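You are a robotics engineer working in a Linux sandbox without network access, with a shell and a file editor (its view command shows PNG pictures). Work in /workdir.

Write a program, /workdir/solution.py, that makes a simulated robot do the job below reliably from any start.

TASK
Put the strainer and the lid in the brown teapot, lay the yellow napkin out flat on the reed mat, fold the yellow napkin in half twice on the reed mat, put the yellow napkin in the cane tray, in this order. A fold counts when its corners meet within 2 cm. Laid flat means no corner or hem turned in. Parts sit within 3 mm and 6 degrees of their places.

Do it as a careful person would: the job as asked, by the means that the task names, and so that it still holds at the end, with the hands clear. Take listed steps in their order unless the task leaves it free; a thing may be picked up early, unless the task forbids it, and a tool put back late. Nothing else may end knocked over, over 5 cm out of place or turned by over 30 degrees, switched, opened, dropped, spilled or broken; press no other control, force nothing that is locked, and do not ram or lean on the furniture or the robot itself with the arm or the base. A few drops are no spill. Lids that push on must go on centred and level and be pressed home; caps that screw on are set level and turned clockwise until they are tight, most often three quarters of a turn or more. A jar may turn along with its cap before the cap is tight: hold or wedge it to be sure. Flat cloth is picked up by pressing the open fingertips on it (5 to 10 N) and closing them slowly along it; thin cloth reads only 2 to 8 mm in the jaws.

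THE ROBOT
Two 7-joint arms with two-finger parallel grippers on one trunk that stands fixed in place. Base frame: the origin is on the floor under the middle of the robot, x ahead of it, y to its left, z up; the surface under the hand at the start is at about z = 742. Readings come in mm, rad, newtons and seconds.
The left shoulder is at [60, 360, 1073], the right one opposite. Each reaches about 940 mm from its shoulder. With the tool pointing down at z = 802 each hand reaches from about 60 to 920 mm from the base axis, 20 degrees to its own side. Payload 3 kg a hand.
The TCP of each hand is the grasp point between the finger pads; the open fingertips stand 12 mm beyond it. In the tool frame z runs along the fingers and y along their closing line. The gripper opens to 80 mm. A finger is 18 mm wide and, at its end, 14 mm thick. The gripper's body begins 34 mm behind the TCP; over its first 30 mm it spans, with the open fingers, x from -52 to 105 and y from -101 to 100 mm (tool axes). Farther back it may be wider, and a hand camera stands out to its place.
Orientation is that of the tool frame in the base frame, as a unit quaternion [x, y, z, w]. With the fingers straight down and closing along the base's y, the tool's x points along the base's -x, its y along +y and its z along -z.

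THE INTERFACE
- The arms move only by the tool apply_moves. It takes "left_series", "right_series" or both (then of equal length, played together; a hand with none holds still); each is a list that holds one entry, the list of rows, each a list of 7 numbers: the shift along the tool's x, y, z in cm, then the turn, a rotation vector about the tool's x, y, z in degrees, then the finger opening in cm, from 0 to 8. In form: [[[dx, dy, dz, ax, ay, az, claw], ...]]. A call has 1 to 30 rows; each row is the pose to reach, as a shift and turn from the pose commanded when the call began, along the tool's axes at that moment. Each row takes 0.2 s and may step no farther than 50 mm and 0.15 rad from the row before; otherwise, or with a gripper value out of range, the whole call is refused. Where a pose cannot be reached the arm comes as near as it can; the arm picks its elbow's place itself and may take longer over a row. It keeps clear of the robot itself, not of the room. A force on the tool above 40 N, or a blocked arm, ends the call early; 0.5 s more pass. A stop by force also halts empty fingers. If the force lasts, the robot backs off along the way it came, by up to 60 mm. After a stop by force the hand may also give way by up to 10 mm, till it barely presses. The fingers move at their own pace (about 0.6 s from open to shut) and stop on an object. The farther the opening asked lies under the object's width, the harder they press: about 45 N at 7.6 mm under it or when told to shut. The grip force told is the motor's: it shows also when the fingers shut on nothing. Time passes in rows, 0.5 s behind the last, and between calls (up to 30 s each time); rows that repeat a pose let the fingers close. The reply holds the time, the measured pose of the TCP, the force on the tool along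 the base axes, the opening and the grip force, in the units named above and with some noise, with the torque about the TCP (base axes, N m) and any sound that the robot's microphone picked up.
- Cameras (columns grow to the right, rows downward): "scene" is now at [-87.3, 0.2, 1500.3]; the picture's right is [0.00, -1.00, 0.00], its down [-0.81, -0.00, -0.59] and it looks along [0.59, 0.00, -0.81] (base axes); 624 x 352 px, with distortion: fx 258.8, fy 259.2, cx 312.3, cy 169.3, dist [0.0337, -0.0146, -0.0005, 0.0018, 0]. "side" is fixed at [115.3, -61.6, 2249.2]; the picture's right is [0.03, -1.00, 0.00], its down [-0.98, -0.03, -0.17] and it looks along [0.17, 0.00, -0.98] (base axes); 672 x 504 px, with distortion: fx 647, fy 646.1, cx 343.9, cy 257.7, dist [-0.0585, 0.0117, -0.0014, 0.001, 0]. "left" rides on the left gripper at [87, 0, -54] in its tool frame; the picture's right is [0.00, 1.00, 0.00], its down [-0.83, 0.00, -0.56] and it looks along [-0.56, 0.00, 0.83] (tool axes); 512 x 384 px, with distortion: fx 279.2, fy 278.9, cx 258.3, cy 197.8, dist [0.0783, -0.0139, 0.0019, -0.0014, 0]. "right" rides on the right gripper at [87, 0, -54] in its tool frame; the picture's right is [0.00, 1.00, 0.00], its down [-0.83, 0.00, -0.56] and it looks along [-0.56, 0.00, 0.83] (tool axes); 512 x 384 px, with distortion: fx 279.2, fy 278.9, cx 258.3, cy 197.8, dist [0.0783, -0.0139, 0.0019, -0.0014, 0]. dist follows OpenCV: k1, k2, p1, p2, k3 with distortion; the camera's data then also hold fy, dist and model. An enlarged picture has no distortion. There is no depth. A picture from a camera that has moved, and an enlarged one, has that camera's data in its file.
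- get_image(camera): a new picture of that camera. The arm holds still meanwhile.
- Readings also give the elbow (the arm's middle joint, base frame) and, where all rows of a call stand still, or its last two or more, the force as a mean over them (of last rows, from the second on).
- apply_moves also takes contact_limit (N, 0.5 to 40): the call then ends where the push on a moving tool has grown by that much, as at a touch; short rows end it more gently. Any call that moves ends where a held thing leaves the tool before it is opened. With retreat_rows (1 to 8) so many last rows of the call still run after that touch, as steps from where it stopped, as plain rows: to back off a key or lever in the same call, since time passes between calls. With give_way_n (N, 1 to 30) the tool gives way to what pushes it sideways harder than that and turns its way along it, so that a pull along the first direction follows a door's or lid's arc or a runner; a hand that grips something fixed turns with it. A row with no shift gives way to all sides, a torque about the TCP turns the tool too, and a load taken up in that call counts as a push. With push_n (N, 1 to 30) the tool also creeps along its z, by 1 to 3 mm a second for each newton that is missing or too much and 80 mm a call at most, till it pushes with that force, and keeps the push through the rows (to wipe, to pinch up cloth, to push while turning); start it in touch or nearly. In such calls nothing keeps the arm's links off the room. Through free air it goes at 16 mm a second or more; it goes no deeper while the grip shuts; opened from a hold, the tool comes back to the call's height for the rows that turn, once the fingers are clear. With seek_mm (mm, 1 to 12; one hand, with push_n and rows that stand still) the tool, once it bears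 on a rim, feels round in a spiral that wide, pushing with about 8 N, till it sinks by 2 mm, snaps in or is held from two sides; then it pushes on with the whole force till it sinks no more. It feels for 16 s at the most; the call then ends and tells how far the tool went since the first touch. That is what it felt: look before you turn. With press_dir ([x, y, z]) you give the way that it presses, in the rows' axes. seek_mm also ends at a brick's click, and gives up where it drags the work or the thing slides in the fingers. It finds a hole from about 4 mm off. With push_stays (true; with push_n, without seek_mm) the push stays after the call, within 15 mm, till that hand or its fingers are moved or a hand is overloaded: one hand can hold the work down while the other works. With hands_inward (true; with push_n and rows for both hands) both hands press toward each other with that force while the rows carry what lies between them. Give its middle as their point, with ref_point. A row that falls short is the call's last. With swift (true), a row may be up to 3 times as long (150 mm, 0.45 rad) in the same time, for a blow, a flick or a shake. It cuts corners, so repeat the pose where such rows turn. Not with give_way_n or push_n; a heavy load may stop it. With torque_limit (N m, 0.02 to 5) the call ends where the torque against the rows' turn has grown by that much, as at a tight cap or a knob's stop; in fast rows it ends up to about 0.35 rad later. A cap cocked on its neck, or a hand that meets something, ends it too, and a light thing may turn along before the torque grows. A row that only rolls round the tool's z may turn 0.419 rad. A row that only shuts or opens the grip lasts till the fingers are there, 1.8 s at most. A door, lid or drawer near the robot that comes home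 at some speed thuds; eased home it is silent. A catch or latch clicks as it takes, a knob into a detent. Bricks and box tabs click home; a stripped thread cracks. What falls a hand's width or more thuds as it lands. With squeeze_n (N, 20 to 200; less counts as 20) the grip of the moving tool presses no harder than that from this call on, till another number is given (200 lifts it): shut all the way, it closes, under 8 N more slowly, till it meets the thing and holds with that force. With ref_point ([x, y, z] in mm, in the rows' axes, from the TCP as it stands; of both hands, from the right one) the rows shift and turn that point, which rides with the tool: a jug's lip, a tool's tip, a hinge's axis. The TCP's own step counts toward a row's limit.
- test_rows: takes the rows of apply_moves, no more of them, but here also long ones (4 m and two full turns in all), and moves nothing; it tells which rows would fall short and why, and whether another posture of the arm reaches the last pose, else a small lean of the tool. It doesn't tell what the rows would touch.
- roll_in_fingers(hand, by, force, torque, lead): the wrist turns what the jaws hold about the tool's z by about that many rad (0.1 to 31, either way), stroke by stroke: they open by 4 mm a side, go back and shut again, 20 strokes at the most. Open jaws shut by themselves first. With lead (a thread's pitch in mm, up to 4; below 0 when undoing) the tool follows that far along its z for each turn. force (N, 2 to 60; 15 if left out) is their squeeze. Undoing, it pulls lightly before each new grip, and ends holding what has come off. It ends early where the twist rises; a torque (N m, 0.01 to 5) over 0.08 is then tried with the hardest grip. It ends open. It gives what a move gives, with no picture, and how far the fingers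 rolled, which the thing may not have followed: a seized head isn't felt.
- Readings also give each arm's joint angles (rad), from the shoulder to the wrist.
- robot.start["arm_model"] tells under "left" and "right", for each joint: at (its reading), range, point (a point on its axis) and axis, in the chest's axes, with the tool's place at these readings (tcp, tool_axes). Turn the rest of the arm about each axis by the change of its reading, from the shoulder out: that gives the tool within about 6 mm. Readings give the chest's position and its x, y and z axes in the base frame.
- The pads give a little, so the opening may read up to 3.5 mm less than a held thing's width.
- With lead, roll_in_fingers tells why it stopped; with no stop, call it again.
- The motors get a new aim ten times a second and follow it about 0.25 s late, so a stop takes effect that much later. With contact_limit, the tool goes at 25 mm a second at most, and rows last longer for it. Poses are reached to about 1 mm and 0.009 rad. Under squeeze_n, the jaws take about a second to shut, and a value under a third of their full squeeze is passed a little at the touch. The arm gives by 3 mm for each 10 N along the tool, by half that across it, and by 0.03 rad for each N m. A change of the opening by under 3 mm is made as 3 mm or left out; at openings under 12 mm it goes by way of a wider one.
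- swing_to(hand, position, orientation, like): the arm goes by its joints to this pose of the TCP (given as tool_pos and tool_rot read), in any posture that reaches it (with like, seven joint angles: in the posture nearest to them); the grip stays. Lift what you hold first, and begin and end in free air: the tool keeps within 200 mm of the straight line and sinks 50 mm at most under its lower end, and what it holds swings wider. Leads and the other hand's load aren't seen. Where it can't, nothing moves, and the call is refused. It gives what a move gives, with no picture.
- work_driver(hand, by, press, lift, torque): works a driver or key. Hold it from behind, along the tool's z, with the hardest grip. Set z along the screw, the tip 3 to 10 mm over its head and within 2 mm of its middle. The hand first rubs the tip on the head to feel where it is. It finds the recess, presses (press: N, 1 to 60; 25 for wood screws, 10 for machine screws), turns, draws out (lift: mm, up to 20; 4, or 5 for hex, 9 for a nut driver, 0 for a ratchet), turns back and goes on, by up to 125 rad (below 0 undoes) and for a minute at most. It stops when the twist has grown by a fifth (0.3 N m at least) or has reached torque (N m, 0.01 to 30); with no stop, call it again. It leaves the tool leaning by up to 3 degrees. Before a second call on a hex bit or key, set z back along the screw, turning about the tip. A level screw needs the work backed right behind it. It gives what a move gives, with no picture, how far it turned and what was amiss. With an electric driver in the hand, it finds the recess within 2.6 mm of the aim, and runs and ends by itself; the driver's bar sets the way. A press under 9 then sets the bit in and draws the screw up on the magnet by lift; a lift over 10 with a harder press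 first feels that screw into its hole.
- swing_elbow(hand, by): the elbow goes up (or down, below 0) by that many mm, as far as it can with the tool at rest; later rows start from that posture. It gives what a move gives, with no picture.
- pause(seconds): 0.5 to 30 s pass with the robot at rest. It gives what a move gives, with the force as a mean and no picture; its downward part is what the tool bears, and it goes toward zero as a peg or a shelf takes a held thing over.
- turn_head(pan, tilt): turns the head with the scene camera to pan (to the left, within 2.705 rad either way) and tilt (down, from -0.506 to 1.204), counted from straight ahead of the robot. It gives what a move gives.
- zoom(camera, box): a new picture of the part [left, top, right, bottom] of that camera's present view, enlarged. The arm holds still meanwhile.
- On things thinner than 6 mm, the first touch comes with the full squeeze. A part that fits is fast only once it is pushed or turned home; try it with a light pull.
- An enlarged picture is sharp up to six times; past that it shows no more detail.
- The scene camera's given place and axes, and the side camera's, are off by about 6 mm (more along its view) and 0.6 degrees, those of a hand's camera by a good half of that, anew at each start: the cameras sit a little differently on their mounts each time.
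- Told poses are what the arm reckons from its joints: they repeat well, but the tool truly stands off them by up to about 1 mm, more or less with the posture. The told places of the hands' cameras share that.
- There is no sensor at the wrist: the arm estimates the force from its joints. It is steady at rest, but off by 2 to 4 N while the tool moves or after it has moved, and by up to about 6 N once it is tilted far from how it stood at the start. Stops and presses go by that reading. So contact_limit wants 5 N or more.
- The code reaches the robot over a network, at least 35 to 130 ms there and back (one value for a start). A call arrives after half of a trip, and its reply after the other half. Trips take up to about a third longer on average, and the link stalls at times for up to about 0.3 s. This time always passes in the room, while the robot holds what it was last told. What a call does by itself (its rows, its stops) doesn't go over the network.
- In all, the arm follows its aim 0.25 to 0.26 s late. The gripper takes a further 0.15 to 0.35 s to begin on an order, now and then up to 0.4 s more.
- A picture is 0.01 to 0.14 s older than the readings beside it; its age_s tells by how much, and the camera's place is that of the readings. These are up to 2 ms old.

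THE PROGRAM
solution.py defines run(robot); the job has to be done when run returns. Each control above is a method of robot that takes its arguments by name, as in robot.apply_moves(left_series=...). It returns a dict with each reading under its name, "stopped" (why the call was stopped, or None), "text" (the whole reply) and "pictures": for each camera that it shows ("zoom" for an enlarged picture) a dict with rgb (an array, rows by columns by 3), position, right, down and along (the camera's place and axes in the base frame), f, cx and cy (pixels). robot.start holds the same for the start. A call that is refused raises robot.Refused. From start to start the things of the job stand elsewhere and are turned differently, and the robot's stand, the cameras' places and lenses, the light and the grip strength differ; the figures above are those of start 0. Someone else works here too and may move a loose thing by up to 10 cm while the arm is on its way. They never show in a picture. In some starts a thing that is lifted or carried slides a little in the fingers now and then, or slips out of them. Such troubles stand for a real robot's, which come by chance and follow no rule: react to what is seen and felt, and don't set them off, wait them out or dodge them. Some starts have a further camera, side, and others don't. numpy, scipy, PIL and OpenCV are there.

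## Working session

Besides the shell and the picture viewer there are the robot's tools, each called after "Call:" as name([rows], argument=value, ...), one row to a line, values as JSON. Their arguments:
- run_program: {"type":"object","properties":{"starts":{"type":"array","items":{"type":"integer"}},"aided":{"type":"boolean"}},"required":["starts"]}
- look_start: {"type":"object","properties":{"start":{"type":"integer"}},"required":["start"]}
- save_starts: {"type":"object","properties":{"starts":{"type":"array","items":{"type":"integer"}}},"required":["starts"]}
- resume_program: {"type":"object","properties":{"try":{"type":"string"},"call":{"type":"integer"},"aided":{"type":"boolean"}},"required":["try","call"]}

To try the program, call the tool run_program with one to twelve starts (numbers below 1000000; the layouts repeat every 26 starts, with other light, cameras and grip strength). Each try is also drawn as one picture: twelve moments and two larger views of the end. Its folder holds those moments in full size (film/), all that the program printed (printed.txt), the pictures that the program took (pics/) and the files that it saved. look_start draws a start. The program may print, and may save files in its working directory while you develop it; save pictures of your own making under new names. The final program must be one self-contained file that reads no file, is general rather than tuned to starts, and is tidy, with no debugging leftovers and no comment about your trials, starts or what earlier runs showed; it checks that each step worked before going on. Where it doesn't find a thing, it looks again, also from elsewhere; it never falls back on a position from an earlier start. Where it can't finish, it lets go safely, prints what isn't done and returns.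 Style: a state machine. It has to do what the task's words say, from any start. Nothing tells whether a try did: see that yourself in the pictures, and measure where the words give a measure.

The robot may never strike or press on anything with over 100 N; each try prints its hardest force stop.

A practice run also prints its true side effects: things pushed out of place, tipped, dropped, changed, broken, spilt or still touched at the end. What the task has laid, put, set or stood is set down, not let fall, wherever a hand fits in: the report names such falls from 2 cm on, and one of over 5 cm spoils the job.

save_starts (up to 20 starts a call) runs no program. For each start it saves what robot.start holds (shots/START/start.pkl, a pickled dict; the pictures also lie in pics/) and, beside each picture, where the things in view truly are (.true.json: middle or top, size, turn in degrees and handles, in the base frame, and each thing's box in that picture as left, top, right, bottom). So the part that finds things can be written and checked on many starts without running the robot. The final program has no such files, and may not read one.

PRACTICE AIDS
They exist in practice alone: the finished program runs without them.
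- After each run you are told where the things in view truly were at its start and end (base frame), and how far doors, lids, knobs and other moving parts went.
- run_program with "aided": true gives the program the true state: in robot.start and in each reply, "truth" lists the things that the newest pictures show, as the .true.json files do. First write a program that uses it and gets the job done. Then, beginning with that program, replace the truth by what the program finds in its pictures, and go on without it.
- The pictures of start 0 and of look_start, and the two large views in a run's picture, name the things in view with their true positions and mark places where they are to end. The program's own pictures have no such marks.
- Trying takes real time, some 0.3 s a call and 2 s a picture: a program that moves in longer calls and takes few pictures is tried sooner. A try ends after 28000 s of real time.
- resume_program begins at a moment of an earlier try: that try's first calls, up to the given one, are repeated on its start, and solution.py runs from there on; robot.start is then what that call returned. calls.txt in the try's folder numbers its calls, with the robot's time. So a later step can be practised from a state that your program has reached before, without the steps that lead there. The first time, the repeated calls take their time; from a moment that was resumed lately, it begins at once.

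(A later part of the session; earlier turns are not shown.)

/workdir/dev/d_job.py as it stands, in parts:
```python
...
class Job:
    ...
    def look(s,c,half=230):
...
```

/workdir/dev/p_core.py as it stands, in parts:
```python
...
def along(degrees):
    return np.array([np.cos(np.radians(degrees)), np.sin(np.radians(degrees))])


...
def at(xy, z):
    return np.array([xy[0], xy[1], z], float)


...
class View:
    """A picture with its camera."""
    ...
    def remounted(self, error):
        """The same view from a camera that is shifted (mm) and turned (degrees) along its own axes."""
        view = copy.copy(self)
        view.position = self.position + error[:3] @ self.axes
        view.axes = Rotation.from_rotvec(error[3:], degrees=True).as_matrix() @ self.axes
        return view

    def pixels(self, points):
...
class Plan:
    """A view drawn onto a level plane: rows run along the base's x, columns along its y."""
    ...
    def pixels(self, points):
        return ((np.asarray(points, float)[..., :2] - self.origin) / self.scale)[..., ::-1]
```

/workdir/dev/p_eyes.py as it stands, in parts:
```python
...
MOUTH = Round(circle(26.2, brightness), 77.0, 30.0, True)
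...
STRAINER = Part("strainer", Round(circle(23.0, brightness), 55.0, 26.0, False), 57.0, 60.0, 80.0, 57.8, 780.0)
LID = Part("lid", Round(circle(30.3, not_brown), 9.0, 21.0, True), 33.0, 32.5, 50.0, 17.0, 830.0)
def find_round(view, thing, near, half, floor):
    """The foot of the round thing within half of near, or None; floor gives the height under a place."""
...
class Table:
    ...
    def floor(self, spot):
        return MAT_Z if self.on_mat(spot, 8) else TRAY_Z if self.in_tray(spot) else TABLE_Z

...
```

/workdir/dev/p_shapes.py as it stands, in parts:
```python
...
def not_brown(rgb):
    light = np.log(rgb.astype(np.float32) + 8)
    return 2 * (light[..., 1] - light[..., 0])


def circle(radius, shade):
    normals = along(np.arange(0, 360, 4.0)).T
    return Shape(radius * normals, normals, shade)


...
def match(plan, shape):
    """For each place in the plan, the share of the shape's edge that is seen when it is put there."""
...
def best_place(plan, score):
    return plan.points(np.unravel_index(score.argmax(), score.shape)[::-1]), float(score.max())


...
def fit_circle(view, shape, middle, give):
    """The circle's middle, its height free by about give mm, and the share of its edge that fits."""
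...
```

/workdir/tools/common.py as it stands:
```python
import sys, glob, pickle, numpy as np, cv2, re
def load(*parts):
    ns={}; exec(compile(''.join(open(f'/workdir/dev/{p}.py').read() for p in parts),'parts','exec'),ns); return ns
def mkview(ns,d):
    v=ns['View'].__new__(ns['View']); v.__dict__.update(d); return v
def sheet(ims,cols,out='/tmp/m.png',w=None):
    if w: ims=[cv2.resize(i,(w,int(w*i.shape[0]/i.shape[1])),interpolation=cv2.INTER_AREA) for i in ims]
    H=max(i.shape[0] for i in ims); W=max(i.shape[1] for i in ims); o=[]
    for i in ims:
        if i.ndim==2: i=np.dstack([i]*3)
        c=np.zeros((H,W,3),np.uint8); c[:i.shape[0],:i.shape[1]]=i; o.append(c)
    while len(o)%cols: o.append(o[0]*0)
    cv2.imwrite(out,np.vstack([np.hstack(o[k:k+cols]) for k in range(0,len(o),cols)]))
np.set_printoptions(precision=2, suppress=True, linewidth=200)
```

```bash
cd /workdir; ls runs/016_start0 runs/016_start5 | head -80; cat dev/e6.py | head -150; ls /tmp/*.pkl /tmp/*.py
```

```text
runs/016_start0:
calls.txt
film
film.png
log.txt
pics
printed.txt
shot002_scene.pkl
shot004_scenezoom.pkl
shot006_matAleft.pkl
shot008_matBleft.pkl
shot011_matAright.pkl
shot013_matBright.pkl
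shot015_tray.pkl
shot018_pot.pkl
shot021_pickner.pkl
shot025_heldner.pkl
shot031_matner.pkl
shot035_potwithner.pkl
shot037_inhandner.pkl
shot040_abovener.pkl
shot045_donener.pkl
shot048_picklid.pkl
shot052_heldlid.pkl
shot060_matlid.pkl
shot063_potwithlid.pkl
shot065_inhandlid.pkl
shot068_abovelid.pkl
shot073_donelid.pkl
snap002_scene.png
snap004_scenezoom.png
snap006_matAleft.png
snap008_matBleft.png
snap011_matAright.png
snap013_matBright.png
snap015_tray.png
snap018_pot.png
snap021_pickner.png
snap025_heldner.png
snap031_matner.png
snap035_potwithner.png
snap037_inhandner.png
snap040_abovener.png
snap045_donener.png
snap048_picklid.png
snap052_heldlid.png
snap060_matlid.png
snap065_inhandlid.png
snap068_abovelid.png
snap073_donelid.png
solution.py

runs/016_start5:
calls.txt
film
film.png
log.txt
pics
printed.txt
shot002_scene.pkl
shot004_scenezoom.pkl
shot006_matAleft.pkl
shot008_matBleft.pkl
shot011_matAright.pkl
shot013_matBright.pkl
shot015_tray.pkl
shot018_pot.pkl
shot021_pickner.pkl
shot025_heldner.pkl
shot031_matner.pkl
shot034_potwithner.pkl
shot036_inhandner.pkl
shot039_abovener.pkl
shot044_donener.pkl
shot047_picklid.pkl
shot051_heldlid.pkl
shot057_matlid.pkl
shot061_potwithlid.pkl
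shot063_inhandlid.pkl
shot066_abovelid.pkl
TABLE=740.; MAT=742.; SIZE=290.
Grip=namedtuple('Grip','spot yaw tilt width out')
class Job:
    def __init__(s,robot):
        note_truth(robot.start); s.arms=Arms(robot); s.mat=np.array(TRUTH['reed mat']['top'][:2])
        s.place=np.clip([560,0],s.mat-50,s.mat+50); s.c=np.array(TRUTH['yellow napkin']['centre'][:2]); s.held=[]; s.n=0
        s.rng=np.random.default_rng(START); s.white=np.array([0.02,0.2]); s.did='start'; s.it=0; s.o=None
    def surf(s,q): return MAT if (abs(q-s.mat)<228).all() else TABLE
    def away(s,z=830):
        arms=s.arms; d=at(unit((arms.aim['left'][0]-arms.aim['right'][0])[:2]),0)*60*(dist(arms.aim['left'][0],arms.aim['right'][0])<400)
        return {h:[To(arms.raised(h,min(z,785)),step=30),To(arms.raised(h,z)+SIDE[h]*d)] for h in HANDS}
    def look(s,c,half=230):
        arms=s.arms
        hand='left' if c[1]>-30 else 'right'; other='right' if hand=='left' else 'left'
        R=tool(0,-24); cam=at([np.clip(c[0]+10,420,680),c[1]],1170); p=cam-R@[87,0,-54]; W=s.away()
        W[hand].append(To(p,R,80)); W[other].append(To(at([560,c[1]+SIDE[other]*430],1000),tool(-SIDE[other]*45),80))
        for k in range(2):
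            ok=arms.move(W)
            for h in HANDS: arms.unwind(h)
            if ok: break
            W={h:w[-1:] for h,w in W.items()}
        uv=s.peek(hand).pixels([at(c+half*np.array(k),MAT) for k in((1,1),(1,-1),(-1,1),(-1,-1))])
        lo=np.maximum(uv.min(0),0); hi=np.minimum(uv.max(0),[512,384])
        z=View(arms.call('zoom',camera=hand,box=[int(x) for x in (*lo,*hi)])['pictures']['zoom'])
        pm=Plan(z,s.mat,np.array([205,205]),MAT,4.); g=tint(pm.rgb[pm.seen]); g=g[(g[:,1]<0.4)&(abs(g[:,0]-.03)<.2)&(g[:,1]>0)]
        if len(g)>100: s.white=np.median(g,0)
        pl=Plan(z,c,half+40,MAT+1); pl.seen[:,:max(0,int(s.mat[1]-236-pl.origin[1]))]=False
        o=Outline(pl,s.white)
        pickle.dump(dict(view=z.__dict__,truth=TRUTH['yellow napkin'],c=c,mat=TRUTH['reed mat'],white=s.white),open(f'look{NCALL[0]:03d}.pkl','wb'))
        return o
    def see(s):
        o=s.look(s.c)
        if o.found and not o.whole: o=s.look(o.middle)
        if not o.found: o=s.look(np.array(TRUTH['yellow napkin']['centre'][:2]))
        s.c=o.middle; s.o=o; s.it+=1; s.prev=s.did; s.T=TRUTH['yellow napkin']
        log('RESULT',s.did,'area',round(o.area/841),truth_text()); s.note(s.did,[],False)
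        return o
    def note(s,did,marks,say=True):
        s.did=did; cv2.imwrite(f'plan{s.it:02d}.png',draw_outline(s.o,s.T,marks,f"{s.prev} {s.T['lies_open']}"))
        if say: log('DO',did,np.array(marks).round().tolist())
    def peek(s,hand):
        v=View(s.arms.robot.start['pictures'][hand]); p,R=s.arms.pose(hand)
        v.position=p+R@[87,0,-54]; v.axes=np.array([[0,1,0],[-.83,0,-.56],[-.56,0,.83]])@R.T
        return v
    def tilt_for(s,h,q,yaw,first=0):
        opts=sorted(range(-40,21,2),key=lambda t:abs(t-first)); sp=[s.arms.spare(h,at(q,755),tool(yaw,t)) for t in opts]
        return next((t for t,x in zip(opts,sp) if x>=0),opts[int(np.argmax(sp))])
    def touch(s,q,tilt): return s.surf(q)+1.5+FINGERTIP*np.cos(np.radians(tilt))+9*abs(np.sin(np.radians(tilt)))
    def poses(s,G):
        d=unit(G['left'].spot-G['right'].spot)*np.clip(340-dist(G['left'].spot,G['right'].spot),0,200)/2 if len(G)==2 else np.zeros(2)
        P={}
        for h,g in G.items():
            z=s.touch(g.spot,g.tilt); R=tool(g.yaw,g.tilt); p=at(g.spot+SIDE[h]*d,z+110)
            P[h]=[(p,s.arms.leaned(h,p,R)),(at(g.spot,z+28),R),(at(g.spot,z+4),R)]
        return P
    def hover(s,G):
        P=s.poses(G)
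        return s.arms.move({h:[To(*p[0],G[h].width),To(*p[1]),To(*p[2],step=12)] for h,p in P.items()})
    def pinch(s,G):
        arms=s.arms; Z={h:s.touch(g.spot,g.tilt) for h,g in G.items()}
        if not s.hover(G): state(arms,'approach failed',G); return False
        t1=NOW[0]
        arms.move({h:[To(at(g.spot,Z[h]-2),step=3)] for h,g in G.items()}); Zm={h:arms.pose(h)[0][2] for h in G}; a=[(round(Zm[h]-Z[h],1),arms.force(h)[2]) for h in G]
        arms.move({h:[To(at(g.spot,Zm[h]-1.1),claw=0),To(at(g.spot-g.out*g.width/2,Zm[h]-1.1),step=12)] for h,g in G.items()})
        arms.move({h:[To(claw=0)] for h in G}); t2=NOW[0]
        for k in range(2):
            if arms.move({h:[To(at(arms.aim[h][0],Zm[h]+40),step=14)] for h in G}): break
        log(f'PINCH took {t2-t1:.1f}',[(float(x),float(y)) for x,y in a],[(arms.opening(h),arms.grip(h)) for h in G])
        return all(arms.opening(h)>0.8 for h in G)
    def drop(s,hs):
        s.arms.move({h:[To(at(s.arms.aim[h][0],MAT+22),step=20),To(claw=45)] for h in hs})
    def release(s,G,rel):
        arms=s.arms; Z={h:s.touch(g.spot,g.tilt) for h,g in G.items()}
        if rel==0: arms.move({h:[To(claw=40)] for h in G}); return
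        arms.move({h:[To(at(g.spot,Z[h]-1.5),step=2)] for h,g in G.items()}); Zm={h:arms.pose(h)[0][2] for h in G}; t=NOW[0]
        arms.move({h:[To(at(g.spot,Zm[h]-0.8),claw=g.width+12),To(at(g.spot+g.out*(g.width/2+6),Zm[h]-0.8),step=9)] for h,g in G.items()})
        log('released',[round(Zm[h]-Z[h],1) for h in G],[arms.opening(h) for h in G],[arms.force(h)[2] for h in G])
    def one(s,o):
        arms=s.arms; true=[c for c in o.corners if c.checked>0.04 and all(dist(c.tip,p)>80 for p in s.held)]
        if true: c=max(true,key=lambda c:c.checked*1000+dist(c.tip,o.middle)*.3); C,d=c.tip,c.inward
        else:
            C=o.edge[np.argmax(np.linalg.norm(o.edge-o.middle,axis=1)+s.rng.normal(0,15,len(o.edge))*(s.it>1))]; d=unit(o.edge[np.linalg.norm(o.edge-C,axis=1)<35].mean(0)-C)
        q=C+d*28; x=np.clip(s.place[0],0,600); y0=max(s.mat[1]-150,-230)
        yaw,end=min([(heading(d)+90+k,k) for k in (0,180)],key=lambda y:max(abs(arms.roll('left',q,y[0])),abs(arms.roll('left',[x,y0],y[1])),abs(arms.roll('left',[x,y0+430],y[1]))))
        s.note('one '+('corner' if true else 'tip'),[q])
        if arms.aim['right'][0][1]>-300: arms.move({'right':[To(at([520,-520],1050),tool(0))]})
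        if not s.pinch({'left':Grip(q,yaw,s.tilt_for('left',q,yaw),44,np.zeros(2))}): s.drop(['left']); return
        way=[at(q,950),at([x,y0],1140),at([x,y0+110],1070),at([x,y0+260],900),at([x,y0+370],790),at([x,y0+430],761)]
        W=[To(p,arms.leaned('left',p,tool(yaw if k==0 else end))) for k,p in enumerate(way)]
        ok=arms.move({'left':W[:2],'right':[To(at([520,-600],1050),tool(0))]},rest=2) and arms.move({'left':W[2:]})
        s.drop(['left']); s.c=np.array([x,y0+230]); s.held=[np.array([x,y0+440])]
    def chords(s,o):
        out=[]; true=[c for c in o.corners if c.checked>0.05]; fine=lambda p:any(dist(c.tip,p)<15 for c in true); held=lambda p:any(dist(q,p)<55 for q in s.held)
        for c in true:
            for k in (0,1):
                L=len(c.legs[k]); e=c.legs[k][-1]
                if L>255 or (L>200 and held(e) and dist(c.tip,s.held[np.argmin([dist(q,e) for q in s.held])])>245):
                    far=e if L>255 else min(s.held,key=lambda q:dist(q,e)); far=min(o.corners,key=lambda t:dist(t.tip,far)).tip if L<=255 else far
                    if dist(c.tip,far)>240: out.append((300+40*fine(far)-abs(dist(c.tip,far)-282),'side',c.tip,far) if k==0 else (300+40*fine(far)-abs(dist(c.tip,far)-282),'side',far,c.tip))
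                elif L>135:
                    p=c.legs[k][max(125,L-35)]; out.append((90+L*.35,'hem',*((c.tip,p) if k==0 else (p,c.tip))))
        tips=[o.edge[i] for i in np.flatnonzero((o.bends(30)>22)&(o.bends(30)>=maximum_filter1d(o.bends(30),41,mode='wrap')))]
        for a in tips:
            for b in tips:
                L=dist(a,b)
                if 190<L<335:
                    off=(o.edge-a)@across(unit(b-a))
                    if off.min()>-28 and off.max()>70:
                        out.append((120+sum(55*fine(p)+35*held(p) for p in (a,b))-.5*abs(L-285)+off.min()+.1*off.max(),'chord',a,b))
        return out
    def grips(s,o,kind,a,b,var):
        # the cloth lies to the left of a -> b
        d=unit(b-a); n=across(d); arms=s.arms
        if kind=='side': inset,w=((19,44),(27,32))[var]; qs=[a+(d+n)*inset,b+(n-d)*inset]
        elif kind=='hem': w=40; qs=[a+d*12+n*16,b-d*12+n*16]
        else:
            w=44; qs=[p+unit(o.edge[np.linalg.norm(o.edge-p,axis=1)<45].mean(0)-p)*24 for p in (a,b)]
        opts=[]
        for ql,qr in (qs,qs[::-1]):
            hd=90+wrap(heading(ql-qr)-90); span=dist(ql,qr); far=np.sign(n@along(hd-90))
            if abs(hd-90)>115: continue
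            for first in ([0,14] if span>200 else [14,20]):
                G={}
                for h,q in zip(HANDS,(ql,qr)):
                    yaw=hd-90-SIDE[h]*(90+45*far*(kind!='hem'))
                    G[h]=Grip(q,yaw,s.tilt_for(h,q,yaw,first),w,(unit(SIDE[h]*along(hd)-n) if kind=='side' else np.zeros(2)))
                opts.append((max(dist(g.spot,arms.shoulder[h][:2]) for h,g in G.items())-1.5*(ql[1]-qr[1])+first,G,far))
        for _,G,far in sorted(opts,key=lambda x:x[0]):
            if arms.clear({h:p[::2] for h,p in s.poses(G).items()}): return G,far
        return None,0
    def lay(s,G,far,rel,depth):
        arms=s.arms
        if not s.pinch(G): s.drop(HANDS); return
        l,r=(arms.aim[h][0][:2] for h in HANDS); hd=90+wrap(heading(l-r)-90); span=dist(l,r); m0=(l+r)/2; y=s.place[1]
        off={h:g.yaw-hd+90 for h,g in G.items()}; first=0 if span>200 else 14
        xe=s.place[0]-far*(145-depth); x0=np.clip(xe+far*(SIZE-depth+75),310,860)
        k=max(int(abs(hd-90)/8.2),int(dist(at(m0,160),at([x0,y],345))/45))+1
        way=[(at(m0,MAT+160)+f*(at([x0,y],MAT+345)-at(m0,MAT+160)),hd+(90-hd)*f) for f in np.linspace(0,1,k+1)]+[(at([x0,y],MAT+SIZE-depth+22),90)]; k+=2
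        way+=[(at([x0-far*90,y],MAT+SIZE-depth-40),90),(at([xe+far*110,y],MAT+90),90),(at([xe+far*40,y],MAT+30),90)]
        W={}; E={}
        for h in HANDS:
            W[h]=[]
            for p,a in way:
                q=p+SIDE[h]*at(along(a),0)*span/2; W[h].append(To(q,arms.leaned(h,q,tool(a-90+off[h],first)),step=49.5 if len(W[h])<k else 38))
            q=np.array([xe,y+SIDE[h]*span/2]); t=s.tilt_for(h,q,off[h],first); E[h]=Grip(q,off[h],t,G[h].width,turn(UP,90-hd)[:2,:2]@G[h].out)
            W[h].append(To(at(q,s.touch(q,t)+3),tool(off[h],t),step=15))
        ok=arms.move({h:w[:k] for h,w in W.items()},rest=1)
        if not ok: state(arms,'hang failed')
        if arms.move({h:w[k:] for h,w in W.items()}): s.release(E,rel)
        else: state(arms,'lay failed'); s.drop(HANDS)
/tmp/a.py
/tmp/b.py
/tmp/c.py
/tmp/cal.pkl
```

```bash
cd /workdir; cat > /tmp/t1.py <<'E'
import sys; sys.path.insert(0,'/workdir/tools')
from common import *
ns=load('p_head','p_core','p_shapes','p_outline','p_eyes'); globals().update(ns)
cal=pickle.load(open('/tmp/cal.pkl','rb')); print(type(cal), list(cal.items())[0] if isinstance(cal,dict) else cal[0])
d=pickle.load(open('runs/016_start0/shot021_pickner.pkl','rb')); print(d.keys(), d['zoom'] and d['zoom'].keys(), d['pose'], type(d['truth']))
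E
python3 /tmp/t1.py; cat dev/t1.py
```

```text
<class 'dict'> ('runs/016_start0', {'left': array([ 0.85,  2.75, -0.3 ,  0.06, -0.1 , -0.1 ]), 'right': array([ 6.46,  3.55, -3.99, -0.19, -0.21,  0.09])})
dict_keys(['pic', 'tag', 'pose', 'zoom', 'truth']) dict_keys(['position', 'right', 'down', 'along', 'f', 'cx', 'cy', 'age_s', 'rgb']) (array([594.6, 253.2, 874.2]), array([[-0.98,  0.2 ,  0.  ],
       [ 0.2 ,  0.98,  0.  ],
       [ 0.  ,  0.  , -1.  ]])) <class 'dict'>
MAT=742.
def C(n): t=TRUTH[n]; return np.array(t.get('centre') or t['top'])
def tt(*names): return [(TRUTH[n]['centre'],TRUTH[n]['tilt'],TRUTH[n]['foot_top_z']) for n in names if n in TRUTH]
def shot(arms,h,tag,P=None,r=50):
    rep=arms.call('get_image',camera=h); pic=rep['pictures'][h]; d=dict(pic=pic,tag=tag)
    if h!='scene': d['pose']=arms.pose(h)
    if P is not None:
        v=View(pic); u=v.pixels(P); r=r*v.focal[0]/((P-v.position)@v.axes[2])
        box=np.clip([u[0]-r*4/3,u[1]-r,u[0]+r*4/3,u[1]+r],0,[*v.size,*v.size])
        if box[2]-box[0]>10 and box[3]-box[1]>10:
            d['zoom']=arms.call('zoom',camera=h,box=[int(x) for x in box])['pictures']['zoom']; cv2.imwrite(f'snap{NCALL[0]:03d}_{tag}.png',d['zoom']['rgb'][:,:,::-1])
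    else: cv2.imwrite(f'snap{NCALL[0]:03d}_{tag}.png',pic['rgb'][:,:,::-1])
    d['truth']=dict(TRUTH); pickle.dump(d,open(f'shot{NCALL[0]:03d}_{tag}.pkl','wb'))
PARK={'left':To(at([560,470],960),tool(-30),80),'right':To(at([470,-640],960),tool(30),80)}
def over(arms,h,c,yaw,z=1170):
    R=tool(yaw,-24); p=at(c,z)-R@[87,0,-54]; return To(p,R,80)
def run(robot):
    note_truth(robot.start); arms=Arms(robot); mat=C('reed mat')[:2]; S,L,P='teapot strainer','brown teapot lid','brown teapot'
    arms.move({'left':[To(at([480,620],1000),tool(0))],'right':[To(at([420,-680],1000),tool(0))]}); shot(arms,'scene','scene')
    shot(arms,'scene','scenezoom',at(mat+[60,50],742),420)
    c=np.clip(mat,[450,-150],[620,100])
    for h in HANDS:
        k='right' if h=='left' else 'left'
        ok=arms.move({h:[over(arms,h,c+[0,SIDE[h]*70],0)],k:[PARK[k]]}); arms.unwind(h); shot(arms,h,'matA'+h)
        ok2=arms.move({h:[over(arms,h,c+[60,-SIDE[h]*10],-SIDE[h]*165,1130)]}); shot(arms,h,'matB'+h); log('calib',h,ok,ok2)
        arms.move({h:[PARK[h] if h=='left' else over(arms,h,mat+[-10,-350],0,1100)]}); arms.unwind(h)
    shot(arms,'right','tray'); pot=C(P)
    arms.move({'right':[To(at(pot,900),tool(0))]}); shot(arms,'right','pot',at(pot,815),60)
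    spot=np.clip([580,0],mat-150,mat+150)
    for name,zg,w in ((S,799.,80),(L,772.,44)):
        q=C(name)[:2]; h='left'; b=arms.bearing(h,q)
        t=next((t for t in range(0,41,2) if arms.spare(h,at(q,zg),tool(b,t))>=-4),40); yaw=b if t==0 else b-180; R=tool(yaw,-t); log(name,q,'tilt',t)
        g=at(q,zg)
        if t: g=at(q,zg-6)-R[:,2]*(6 if name==S else 7)+R[:,0]*(0 if name==S else 4*t/40)
        arms.move({'right':[PARK['right']],h:[To(g-R[:,2]*75+[0,0,50],R,w),To(g-R[:,2]*75)]}); shot(arms,h,'pick'+name[-3:],C(name),50)
        ok=arms.move({h:[To(g-R[:,2]*20),To(g,step=12)]}); state(arms,f'at {ok}',[h]); arms.move({h:[To(claw=0),To()]},squeeze_n=25); state(arms,'shut',[h]); log(tt(name))
        up=np.array([0,0,14.]); e=g+at(spot-q,2)
        arms.move({h:[To(g+up+at(unit(spot-q)*6,0),step=10)]}); shot(arms,h,'held'+name[-3:]); log(tt(name))
        other=[C(n) for n in (S,L) if n!=name and C(n)[2]<790]; nap=C('yellow napkin')
        hi=np.array([0,0,70.])
        arms.move({h:[To(g+hi+at(unit(spot-q)*25,0)),To(e+hi),To(e+[0,0,8],step=25)]}); log(tt(name))
        arms.move({h:[To(e-[0,0,4],step=4)]},contact_limit=5); state(arms,'put',[h]); log('dz',arms.pose(h)[0][2]-e[2],tt(name))
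        arms.move({h:[To(claw=w),To(),To(e-R[:,2]*60),To(e+[0,60,140])]}); log(tt(name)); h='right'; q=C(name)[:2]; R=tool(0); g=at(q,zg+2)
        arms.move({'left':[PARK['left']],h:[To(g+[0,0,120],R,w),To(g+[0,0,75])]}); arms.unwind(h); shot(arms,h,'mat'+name[-3:],C(name),50)
        arms.move({h:[To(g+[0,0,20]),To(g,step=12),To(claw=0),To()]},squeeze_n=25); state(arms,'shut',[h])
        pot=C(P)[:2]; off=np.array([(0,0),(2.5,0),(0,4),(-4,3)][START%4]); zb=825+zg+2-742
        arms.move({h:[To(at(q,zb+30)),To(at(pot+[35,0],970))]}); shot(arms,h,'potwith'+name[-3:],at(pot,825),60); shot(arms,h,'inhand'+name[-3:],arms.pose(h)[0]-[0,0,18],45)
        arms.move({h:[To(at(pot+off,zb+25)),To(at(pot+off,zb+6),step=15)]}); shot(arms,h,'above'+name[-3:],at(pot,835),60); log('off',off,tt(name,P))
        arms.move({h:[To(at(pot+off,zb-62),step=10)]},contact_limit=6); state(arms,'touch',[h]); log('sunk',zb-arms.pose(h)[0][2],tt(name,P))
        r=arms.call('apply_moves',right_series=[[[0,0,0,0,0,0,0]]*3],push_n=8,seek_mm=6); arms.aim[h]=arms.pose(h); log(r['text'][:600].replace('\n',' | ')); state(arms,'seek',[h]); log('sunk',zb-arms.pose(h)[0][2],tt(name,P))
        arms.move({h:[To(claw=w),To(),To(at(pot,910),step=25)]}); shot(arms,h,'done'+name[-3:],at(pot,830),60); log('END',tt(name,P))
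```

```bash
cd /workdir; cat > /tmp/t1.py <<'E'
import sys; sys.path.insert(0,'/workdir/tools')
from common import *
ns=load('p_head','p_core','p_shapes','p_outline','p_eyes'); globals().update(ns)
cal=pickle.load(open('/tmp/cal.pkl','rb'))
def C(T,n): t=T[n]; return np.array(t.get('centre') or t['top'])
for run in sorted(cal):
    print(run)
    for f in sorted(glob.glob(run+'/shot*.pkl')):
        d=pickle.load(open(f,'rb')); tag=d['tag']; T=d['truth']
        if tag[:5]=='scene': continue
        hand='left' if tag.endswith('left') or tag[:4] in('pick','held') else 'right'
        v=View(d.get('zoom') or d['pic']).remounted(cal[run][hand]); out=[]
        mat=C(T,'reed mat')[:2]; floor=lambda p: 742. if (abs(p[:2]-mat)<228).all() else 740.
        def rep(name,r,true): out.append(f"{name}: "+('None' if r is None else f"{r[:2]-true[:2]}"))
        S,L,P=[C(T,n) for n in('teapot strainer','brown teapot lid','brown teapot')]
        if tag[:4] in('matA','matB'):
            if hand=='left':
                rep('S',find_round(v,STRAINER.look,mat+(80,200),330,floor),S); rep('L',find_round(v,LID.look,mat+(80,200),330,floor),L)
                out.append(f"inview {v.pixels(S)} {v.pixels(L)}")
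            else: continue
        elif tag[:4] in('pick','held') or tag[:3]=='mat':
            p,c=(STRAINER,S) if tag.endswith('ner') else (LID,L)
            fl=floor if tag[:4]!='held' else (lambda q:floor(q)+14)
            rep(p.name,find_round(v,p.look,c[:2]+(3,-4),60,fl),c)
        else:
            half=300 if tag=='tray' else 60
            rep('ring',find_round(v,STRAINER.look,P[:2]+5,half,lambda _:780.),P); rep('mouth',find_round(v,MOUTH,P[:2]+5,half,lambda _:745.),P)
            rep('lid',find_round(v,LID.look,P[:2]+5,half,lambda _:830.),L); out.append(f'S{S-P} L{L-P}' if tag[:4]=='done' else '')
        print('  ',tag.ljust(11),' | '.join(out))
E
python3 /tmp/t1.py
```

```text
runs/016_start0
   matAleft    S: [ 0.51 -1.01] | L: None | inview [395.38 234.35] [432.61 293.74]
   matBleft    S: None | L: None | inview [23.58 13.  ] [ -30.16 -105.83]
   tray        ring: None | mouth: [-0.86 -2.45] | lid: None | 
   pot         ring: None | mouth: [-1.32 -2.1 ] | lid: [-134.32 -692.77] | 
   pickner     strainer: [-1.27  1.28]
   heldner     strainer: [-0.22  0.16]
   matner      strainer: [-2.27  0.67]
   potwithner  ring: None | mouth: [-0.99 -1.89] | lid: [-127.79 -693.4 ] | 
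   inhandner   ring: None | mouth: None | lid: None | 
   abovener    ring: None | mouth: None | lid: None | 
   donener     ring: None | mouth: [-1.12 -1.34] | lid: [-134.06 -692.76] | S[-1. 59. 51.] L[124. 692. -29.]
   picklid     lid: [0.96 1.03]
   heldlid     lid: None
   matlid      lid: [0.93 0.7 ]
   potwithlid  ring: None | mouth: None | lid: None | 
   inhandlid   ring: None | mouth: None | lid: None | 
   abovelid    ring: None | mouth: None | lid: None | 
   donelid     ring: None | mouth: None | lid: None | S[120. 207. -17.] L[139. 767. -29.]
runs/016_start11
   matAleft    S: [-2.  -0.4] | L: None | inview [354.32 229.07] [359.87 326.57]
   matBleft    S: [-1.98 -0.34] | L: None | inview [358.38 226.53] [368.25 324.  ]
   tray        ring: None | mouth: [-1.7  -2.26] | lid: None | 
   pot         ring: None | mouth: [-1.96 -2.11] | lid: [-187.36 -636.71] | 
   pickner     strainer: [-1.06  1.32]
   heldner     strainer: [0.54 1.27]
   matner      strainer: [-0.68 -0.29]
   potwithner  ring: None | mouth: [-1.77 -2.07] | lid: [-181.9 -636.7] | 
   inhandner   ring: None | mouth: None | lid: None | 
   abovener    ring: None | mouth: [-1.72 -1.9 ] | lid: [-187.93 -636.16] | 
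   donener     ring: None | mouth: None | lid: [-171.88 -659.92] | S[ -60.  472. -131.] L[ 176.  634. -145.]
   picklid     lid: None
   heldlid     lid: None
   matlid      lid: None
   potwithlid  ring: None | mouth: None | lid: None | 
   inhandlid   ring: None | mouth: None | lid: None | 
   abovelid    ring: None | mouth: None | lid: None | 
   donelid     ring: [  2.09 -53.15] | mouth: None | lid: None | S[ 89. -26. -24.] L[-24. -43. -36.]
runs/016_start12
   matAleft    S: [-0.93  1.12] | L: None | inview [436.02 227.04] [514.64 193.55]
   matBleft    S: None | L: None | inview [-20.68  11.55] [-117.18   30.29]
   tray        ring: None | mouth: [ 0.58 -0.83] | lid: None | 
   pot         ring: None | mouth: [ 0.85 -1.05] | lid: [  25.98 -789.97] | 
   pickner     strainer: [-1.61 -0.58]
   heldner     strainer: [-0.54 -0.64]
   matner      strainer: [1.19 1.19]
   potwithner  ring: None | mouth: None | lid: None | 
   inhandner   ring: None | mouth: None | lid: None | 
   abovener    ring: None | mouth: [ 0.65 -1.13] | lid: [  25.68 -790.52] | 
   donener     ring: None | mouth: None | lid: None | S[ -16.  557. -130.] L[ -33.  789. -144.]
   picklid     lid: None
   heldlid     lid: [-1.51 -0.29]
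   matlid      lid: None
   potwithlid  ring: None | mouth: None | lid: None | 
   inhandlid   ring: None | mouth: None | lid: None | 
   abovelid    ring: None | mouth: None | lid: None | 
   donelid     ring: None | mouth: None | lid: None | S[  73.  285. -129.] L[  -1.   -3. -141.]
runs/016_start14
   matAleft    S: [1.92 2.48] | L: None | inview [423.31 242.69] [423.43 325.55]
   matBleft    S: [1.73 2.44] | L: None | inview [423.64 242.14] [424.66 325.14]
   tray        ring: None | mouth: [ 1.26 -2.51] | lid: None | 
   pot         ring: None | mouth: [ 1.14 -2.46] | lid: [-179.68 -684.88] | 
   pickner     strainer: [-1.05  1.67]
   heldner     strainer: [1.04 1.07]
   matner      strainer: [0.76 0.37]
   potwithner  ring: None | mouth: [ 1.65 -3.28] | lid: [-172.35 -685.43] | 
   inhandner   ring: None | mouth: None | lid: None | 
   abovener    ring: None | mouth: None | lid: None | 
   donener     ring: [ 0.91 -1.24] | mouth: None | lid: None | S[ 0. -1. 23.] L[165. 677. -29.]
   picklid     lid: None
   heldlid     lid: None
   matlid      lid: [ 1.83 -0.27]
   potwithlid  ring: [ 1.58 -2.03] | mouth: None | lid: None | 
   inhandlid   ring: None | mouth: None | lid: None | 
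   abovelid    ring: [ 2.08 -1.52] | mouth: None | lid: None | 
   donelid     ring: None | mouth: [ 1.36 -2.06] | lid: None | S[  1.  -4. 109.] L[-233.  331.  -27.]
runs/016_start15
   matAleft    S: None | L: [-0.76 -1.6 ] | inview [350.32 331.6 ] [449.2  263.78]
   matBleft    S: None | L: None | inview [  91.39 -127.9 ] [-56.33 -49.73]
   tray        ring: None | mouth: [ 0.01 -2.84] | lid: None | 
   pot         ring: None | mouth: [-0.11 -1.36] | lid: [ -75.71 -717.23] | 
   pickner     strainer: [-0.78 -1.4 ]
   heldner     strainer: [-1.19 -0.73]
   matner      strainer: [-1.07  1.11]
   potwithner  ring: None | mouth: [ 0.62 -2.06] | lid: [ -68.7  -717.95] | 
   inhandner   ring: None | mouth: None | lid: None | 
   abovener    ring: None | mouth: None | lid: None | 
   donener     ring: [ 0.35 -1.93] | mouth: None | lid: None | S[ 2. -2. 23.] L[ 65. 709. -29.]
   picklid     lid: [ 1.59 -0.63]
   heldlid     lid: [ 1.04 -0.4 ]
   matlid      lid: None
   potwithlid  ring: None | mouth: None | lid: None | 
   inhandlid   ring: None | mouth: None | lid: None | 
   abovelid    ring: [ 2.47 -1.59] | mouth: None | lid: None | 
   donelid     ring: None | mouth: None | lid: None | S[ -3.   1. 112.] L[ 27. 656. -29.]
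runs/016_start2
   matAleft    S: [3.47 6.23] | L: None | inview [458.59 286.63] [363.92 308.15]
   matBleft    S: [4.37 7.69] | L: None | inview [463.34 283.07] [368.64 306.76]
   tray        ring: None | mouth: [-0.73 -1.35] | lid: None | 
   pot         ring: None | mouth: [-1.06 -1.11] | lid: [ -62.64 -651.53] | 
   pickner     strainer: [-1.19  1.04]
   heldner     strainer: [0.89 1.07]
   matner      strainer: [-2.16  1.6 ]
   potwithner  ring: None | mouth: [-0.73 -1.04] | lid: [ -56.66 -651.79] | 
   inhandner   ring: None | mouth: None | lid: None | 
   abovener    ring: None | mouth: [-0.88 -1.14] | lid: [ -62.71 -651.14] | 
   donener     ring: None | mouth: None | lid: [ -45.5  -673.97] | S[-171.  506. -128.] L[  51.  648. -142.]
   picklid     lid: None
   heldlid     lid: None
   matlid      lid: None
   potwithlid  ring: None | mouth: None | lid: None | 
   inhandlid   ring: None | mouth: None | lid: None | 
   abovelid    ring: None | mouth: None | lid: None | 
   donelid     ring: None | mouth: None | lid: None | S[261. -12. 161.] L[208. -54. 149.]
runs/016_start25
   matAleft    S: [-1.7  0.3] | L: [-0.46  0.55] | inview [281.2  268.28] [297.58 323.72]
   matBleft    S: [-2.01  0.36] | L: [-1.9   0.52] | inview [286.03 268.88] [304.96 323.7 ]
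   tray        ring: None | mouth: [-1.65 -1.18] | lid: None | 
   pot         ring: None | mouth: [-0.47 -0.85] | lid: [-135.7  -677.44] | 
   pickner     strainer: [ 0.59 -2.83]
   heldner     strainer: [ 0.15 -3.15]
   matner      strainer: [-0.68  1.  ]
   potwithner  ring: None | mouth: [-1.46 -1.12] | lid: [-129.27 -678.04] | 
   inhandner   ring: None | mouth: None | lid: None | 
   abovener    ring: None | mouth: None | lid: None | 
   donener     ring: [ 0.29 -1.82] | mouth: None | lid: None | S[ 1. -3. 23.] L[118. 676. -29.]
   picklid     lid: None
   heldlid     lid: None
   matlid      lid: None
   potwithlid  ring: [ 0.47 -2.18] | mouth: None | lid: None | 
   inhandlid   ring: None | mouth: None | lid: None | 
   abovelid    ring: None | mouth: None | lid: [-2.58  1.06] | 
   donelid     ring: None | mouth: None | lid: None | S[-2. -2. 23.] L[-3. -2. 61.]
runs/016_start5
   matAleft    S: [-85.43  79.86] | L: None | inview [368.56 293.06] [451.35 250.19]
   matBleft    S: None | L: None | inview [ 68.27 -68.3 ] [-48.13 -32.32]
   tray        ring: None | mouth: [-1.88 -1.83] | lid: None | 
   pot         ring: None | mouth: [-1.65 -0.99] | lid: [ -62.57 -719.53] | 
   pickner     strainer: [-2.56 -0.32]
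   heldner     strainer: [-0.2   0.15]
   matner      strainer: [-0.97  0.55]
   potwithner  ring: None | mouth: None | lid: None | 
   inhandner   ring: None | mouth: None | lid: None | 
   abovener    ring: None | mouth: [-0.55 -1.27] | lid: None | 
   donener     ring: None | mouth: None | lid: [ -51.25 -709.7 ] | S[ -43.  273. -129.] L[  50.  715. -143.]
   picklid     lid: [-0.83 -0.13]
   heldlid     lid: [-1.13 -0.85]
   matlid      lid: [ 63.2  -68.61]
   potwithlid  ring: None | mouth: None | lid: None | 
   inhandlid   ring: None | mouth: None | lid: None | 
   abovelid    ring: None | mouth: None | lid: None | 
   donelid     ring: None | mouth: [-6.23 -0.74] | lid: None | S[-78. -54. -12.] L[-76. -57.  31.]
```

```bash
cd /workdir; cat > /tmp/t2.py <<'E'
import sys; sys.path.insert(0,'/workdir/tools')
from common import *
ns=load('p_head','p_core','p_shapes','p_outline','p_eyes'); globals().update(ns)
cal=pickle.load(open('/tmp/cal.pkl','rb'))
def C(T,n): t=T[n]; return np.array(t.get('centre') or t['top'])
ims=[]
for tag in ('matAleft','picklid','heldlid','matlid'):
  for run in sorted(cal):
    f=glob.glob(run+f'/shot*_{tag}.pkl')[0]
    d=pickle.load(open(f,'rb')); T=d['truth']
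    hand='left' if tag.endswith('left') or tag[:4] in('pick','held') else 'right'
    v=View(d.get('zoom') or d['pic']).remounted(cal[run][hand]); L=C(T,'brown teapot lid'); z=T['brown teapot lid']['foot_top_z'][0]+9
    pl=Plan(v,L,55,z,0.5); im=pl.rgb[::-1,::-1,::-1].copy()
    m,s=fit_circle(v,LID.look.edge,at(L,z),0.1); p2=Plan(v,L,55,z,1.5); sp,sh=best_place(p2,match(p2,LID.look.edge))
    for a in range(0,360,20): cv2.circle(im,tuple((110-60.6*along(a)).astype(int).tolist()),1,(0,255,0),-1)
    cv2.putText(im,f'{sh:.2f} {s:.2f}',(2,14),0,.5,(255,255,255),1); ims.append(im)
sheet(ims,8)
E
python3 /tmp/t2.py
```

```text
(no output)
```

View /tmp/m.png

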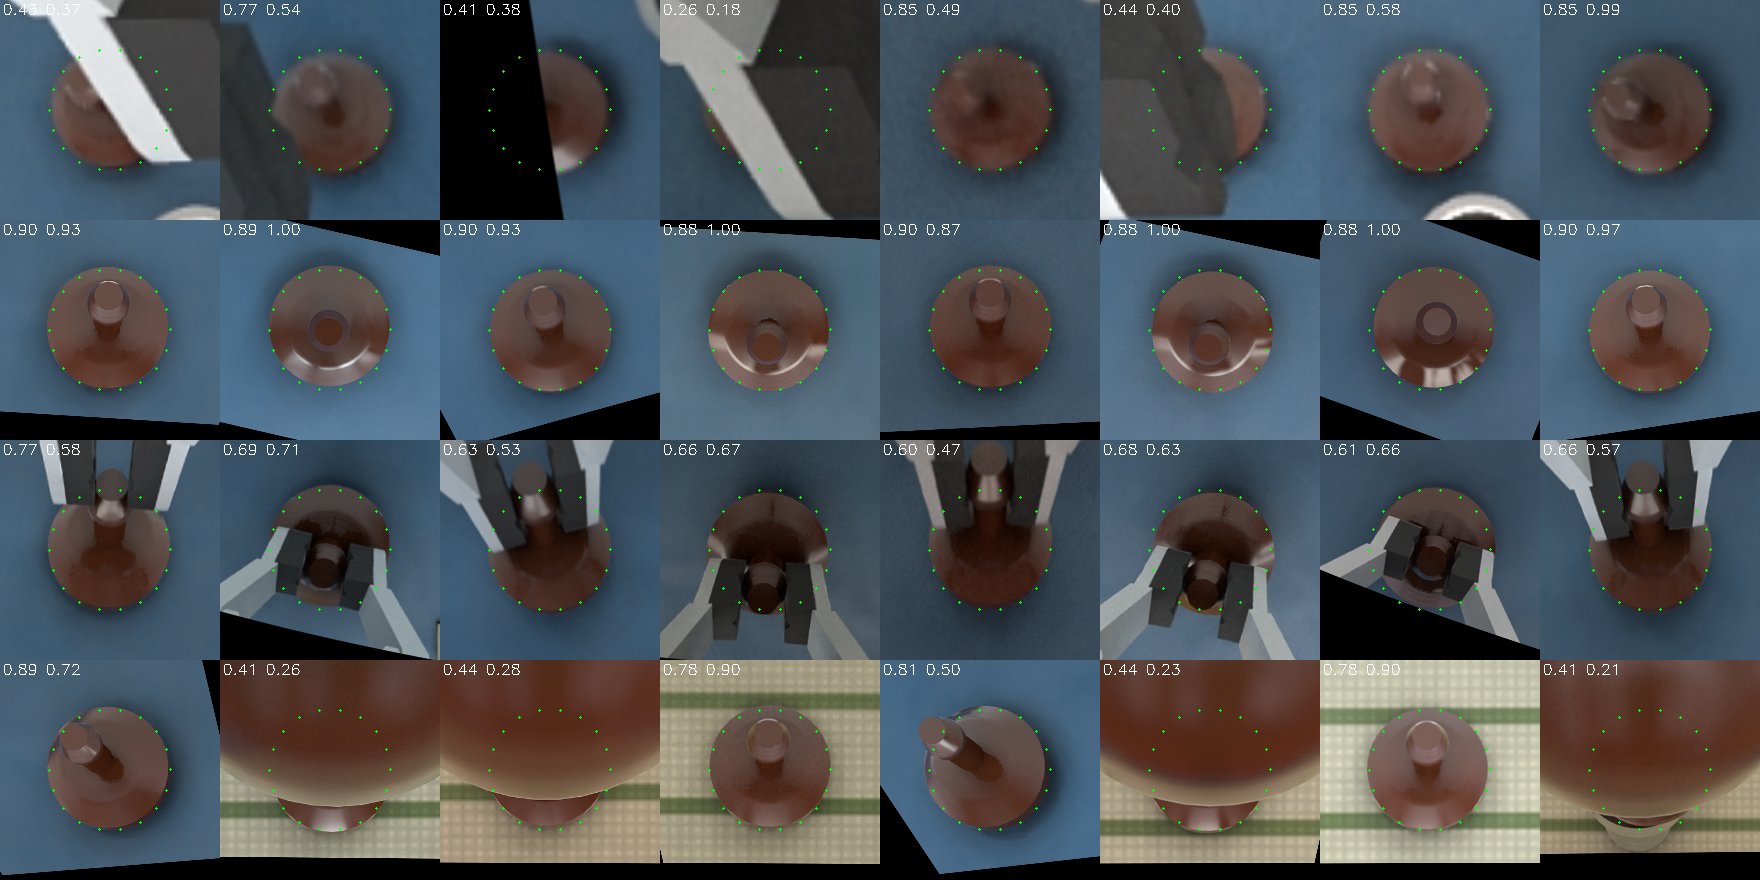

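```bash
cd /workdir; cat > /tmp/t3.py <<'E'
import sys; sys.path.insert(0,'/workdir/tools')
from common import *
ns=load('p_head','p_core','p_shapes','p_outline','p_eyes'); globals().update(ns)
cal=pickle.load(open('/tmp/cal.pkl','rb'))
def C(T,n): t=T[n]; return np.array(t.get('centre') or t['top'])
def probe(v,thing,foot,r=None):
    ring=np.c_[foot[:2]+(r or thing.probe)*thing.edge.normals,np.full(90,foot[2]+thing.height)]
    uv=np.clip(v.pixels(ring),0,v.size-1).astype(int); px=v.rgb[uv[:,1],uv[:,0]]
    return f"{np.median(not_brown(px)):5.2f}/{np.median(px.mean(1))/v.rgb.mean():.1f}"
for tag,thing,name in (('matAleft',LID.look,'brown teapot lid'),('picklid',LID.look,'brown teapot lid'),('heldlid',LID.look,'brown teapot lid'),('matlid',LID.look,'brown teapot lid'),('matAleft',STRAINER.look,'teapot strainer'),('pickner',STRAINER.look,'teapot strainer'),('heldner',STRAINER.look,'teapot strainer'),('matner',STRAINER.look,'teapot strainer'),('donener',STRAINER.look,'teapot strainer'),('tray',MOUTH,'brown teapot'),('pot',MOUTH,'brown teapot'),('potwithner',MOUTH,'brown teapot'),('abovener',MOUTH,'brown teapot')):
  out=[]
  for run in sorted(cal):
    f=glob.glob(run+f'/shot*_{tag}.pkl')[0]
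    d=pickle.load(open(f,'rb')); T=d['truth']
    hand='left' if tag.endswith('left') or tag[:4] in('pick','held') else 'right'
    v=View(d.get('zoom') or d['pic']).remounted(cal[run][hand]); L=C(T,name); z=T[name]['foot_top_z'][0]
    out.append(probe(v,thing,at(L,z)))
  print(tag.ljust(10),name[-8:],*out)
ims=[]
for tag in ('pot','potwithner','abovener','donener','potwithlid','abovelid','donelid'):
  for run in sorted(cal):
    f=glob.glob(run+f'/shot*_{tag}.pkl')[0]
    d=pickle.load(open(f,'rb')); T=d['truth']
    v=View(d.get('zoom') or d['pic']).remounted(cal[run]['right']); L=C(T,'brown teapot'); z=822 if tag in('pot','potwithner','abovener') else 837
    pl=Plan(v,L,50,z,0.5); im=pl.rgb[::-1,::-1,::-1].copy(); ims.append(im)
sheet(ims,8)
E
python3 /tmp/t3.py
```

```text
matAleft   apot lid -0.06/0.9 -0.33/0.6 -0.41/0.6 -0.01/0.6 -0.72/0.6 -0.06/0.5 -0.52/0.6 -0.50/0.6
picklid    apot lid -0.53/0.9 -0.30/0.8 -0.50/0.8 -0.48/0.8 -0.71/0.8 -0.47/0.8 -0.47/0.9 -0.50/0.8
heldlid    apot lid -0.48/0.8 -0.09/0.6 -0.54/0.6 -0.46/0.6 -0.97/0.5 -0.46/0.5 -0.23/0.6 -0.58/0.5
matlid     apot lid -0.54/0.9 -0.67/0.7 -0.86/0.7 -0.60/0.6 -0.47/0.8 -1.17/0.6 -0.49/0.6 -0.92/0.7
matAleft   strainer -0.01/1.5  0.13/1.2  0.06/1.3 -0.01/1.1 -0.12/1.3  0.01/1.4 -0.05/1.4  0.00/0.4
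pickner    strainer -0.01/1.8  0.13/1.6  0.05/1.8 -0.04/1.8 -0.17/1.1  0.00/1.8 -0.07/1.4  0.00/1.8
heldner    strainer -0.01/1.3  0.14/1.2  0.06/1.3 -0.03/1.2 -0.14/1.1  0.00/1.4 -0.06/1.0  0.00/1.2
matner     strainer -0.05/1.4  0.05/1.4 -0.13/1.6 -0.03/1.2  0.06/1.2 -0.07/1.3  0.04/1.3 -0.10/1.4
donener    strainer -0.03/1.4 -0.50/0.9 -0.18/1.1 -0.03/1.7  0.06/1.8 -0.57/1.0  0.05/1.9 -0.59/1.1
tray       n teapot -0.72/0.6 -0.70/0.5 -0.73/0.7 -0.63/0.6 -0.64/0.6 -0.68/0.6 -0.53/0.6 -0.68/0.7
pot        n teapot -0.78/0.8 -0.69/0.8 -0.91/0.8 -0.86/0.7 -0.68/0.8 -0.69/0.9 -0.51/1.0 -0.63/1.0
potwithner n teapot -0.94/0.7 -0.84/0.8 -0.19/1.3 -0.89/0.8 -0.84/0.7 -0.83/0.8 -0.67/0.9 -0.51/0.6
abovener   n teapot -0.74/0.7 -0.60/0.8 -0.77/0.8 -0.53/0.8 -0.41/0.8 -0.67/0.9 -0.42/0.8 -0.64/0.9
```

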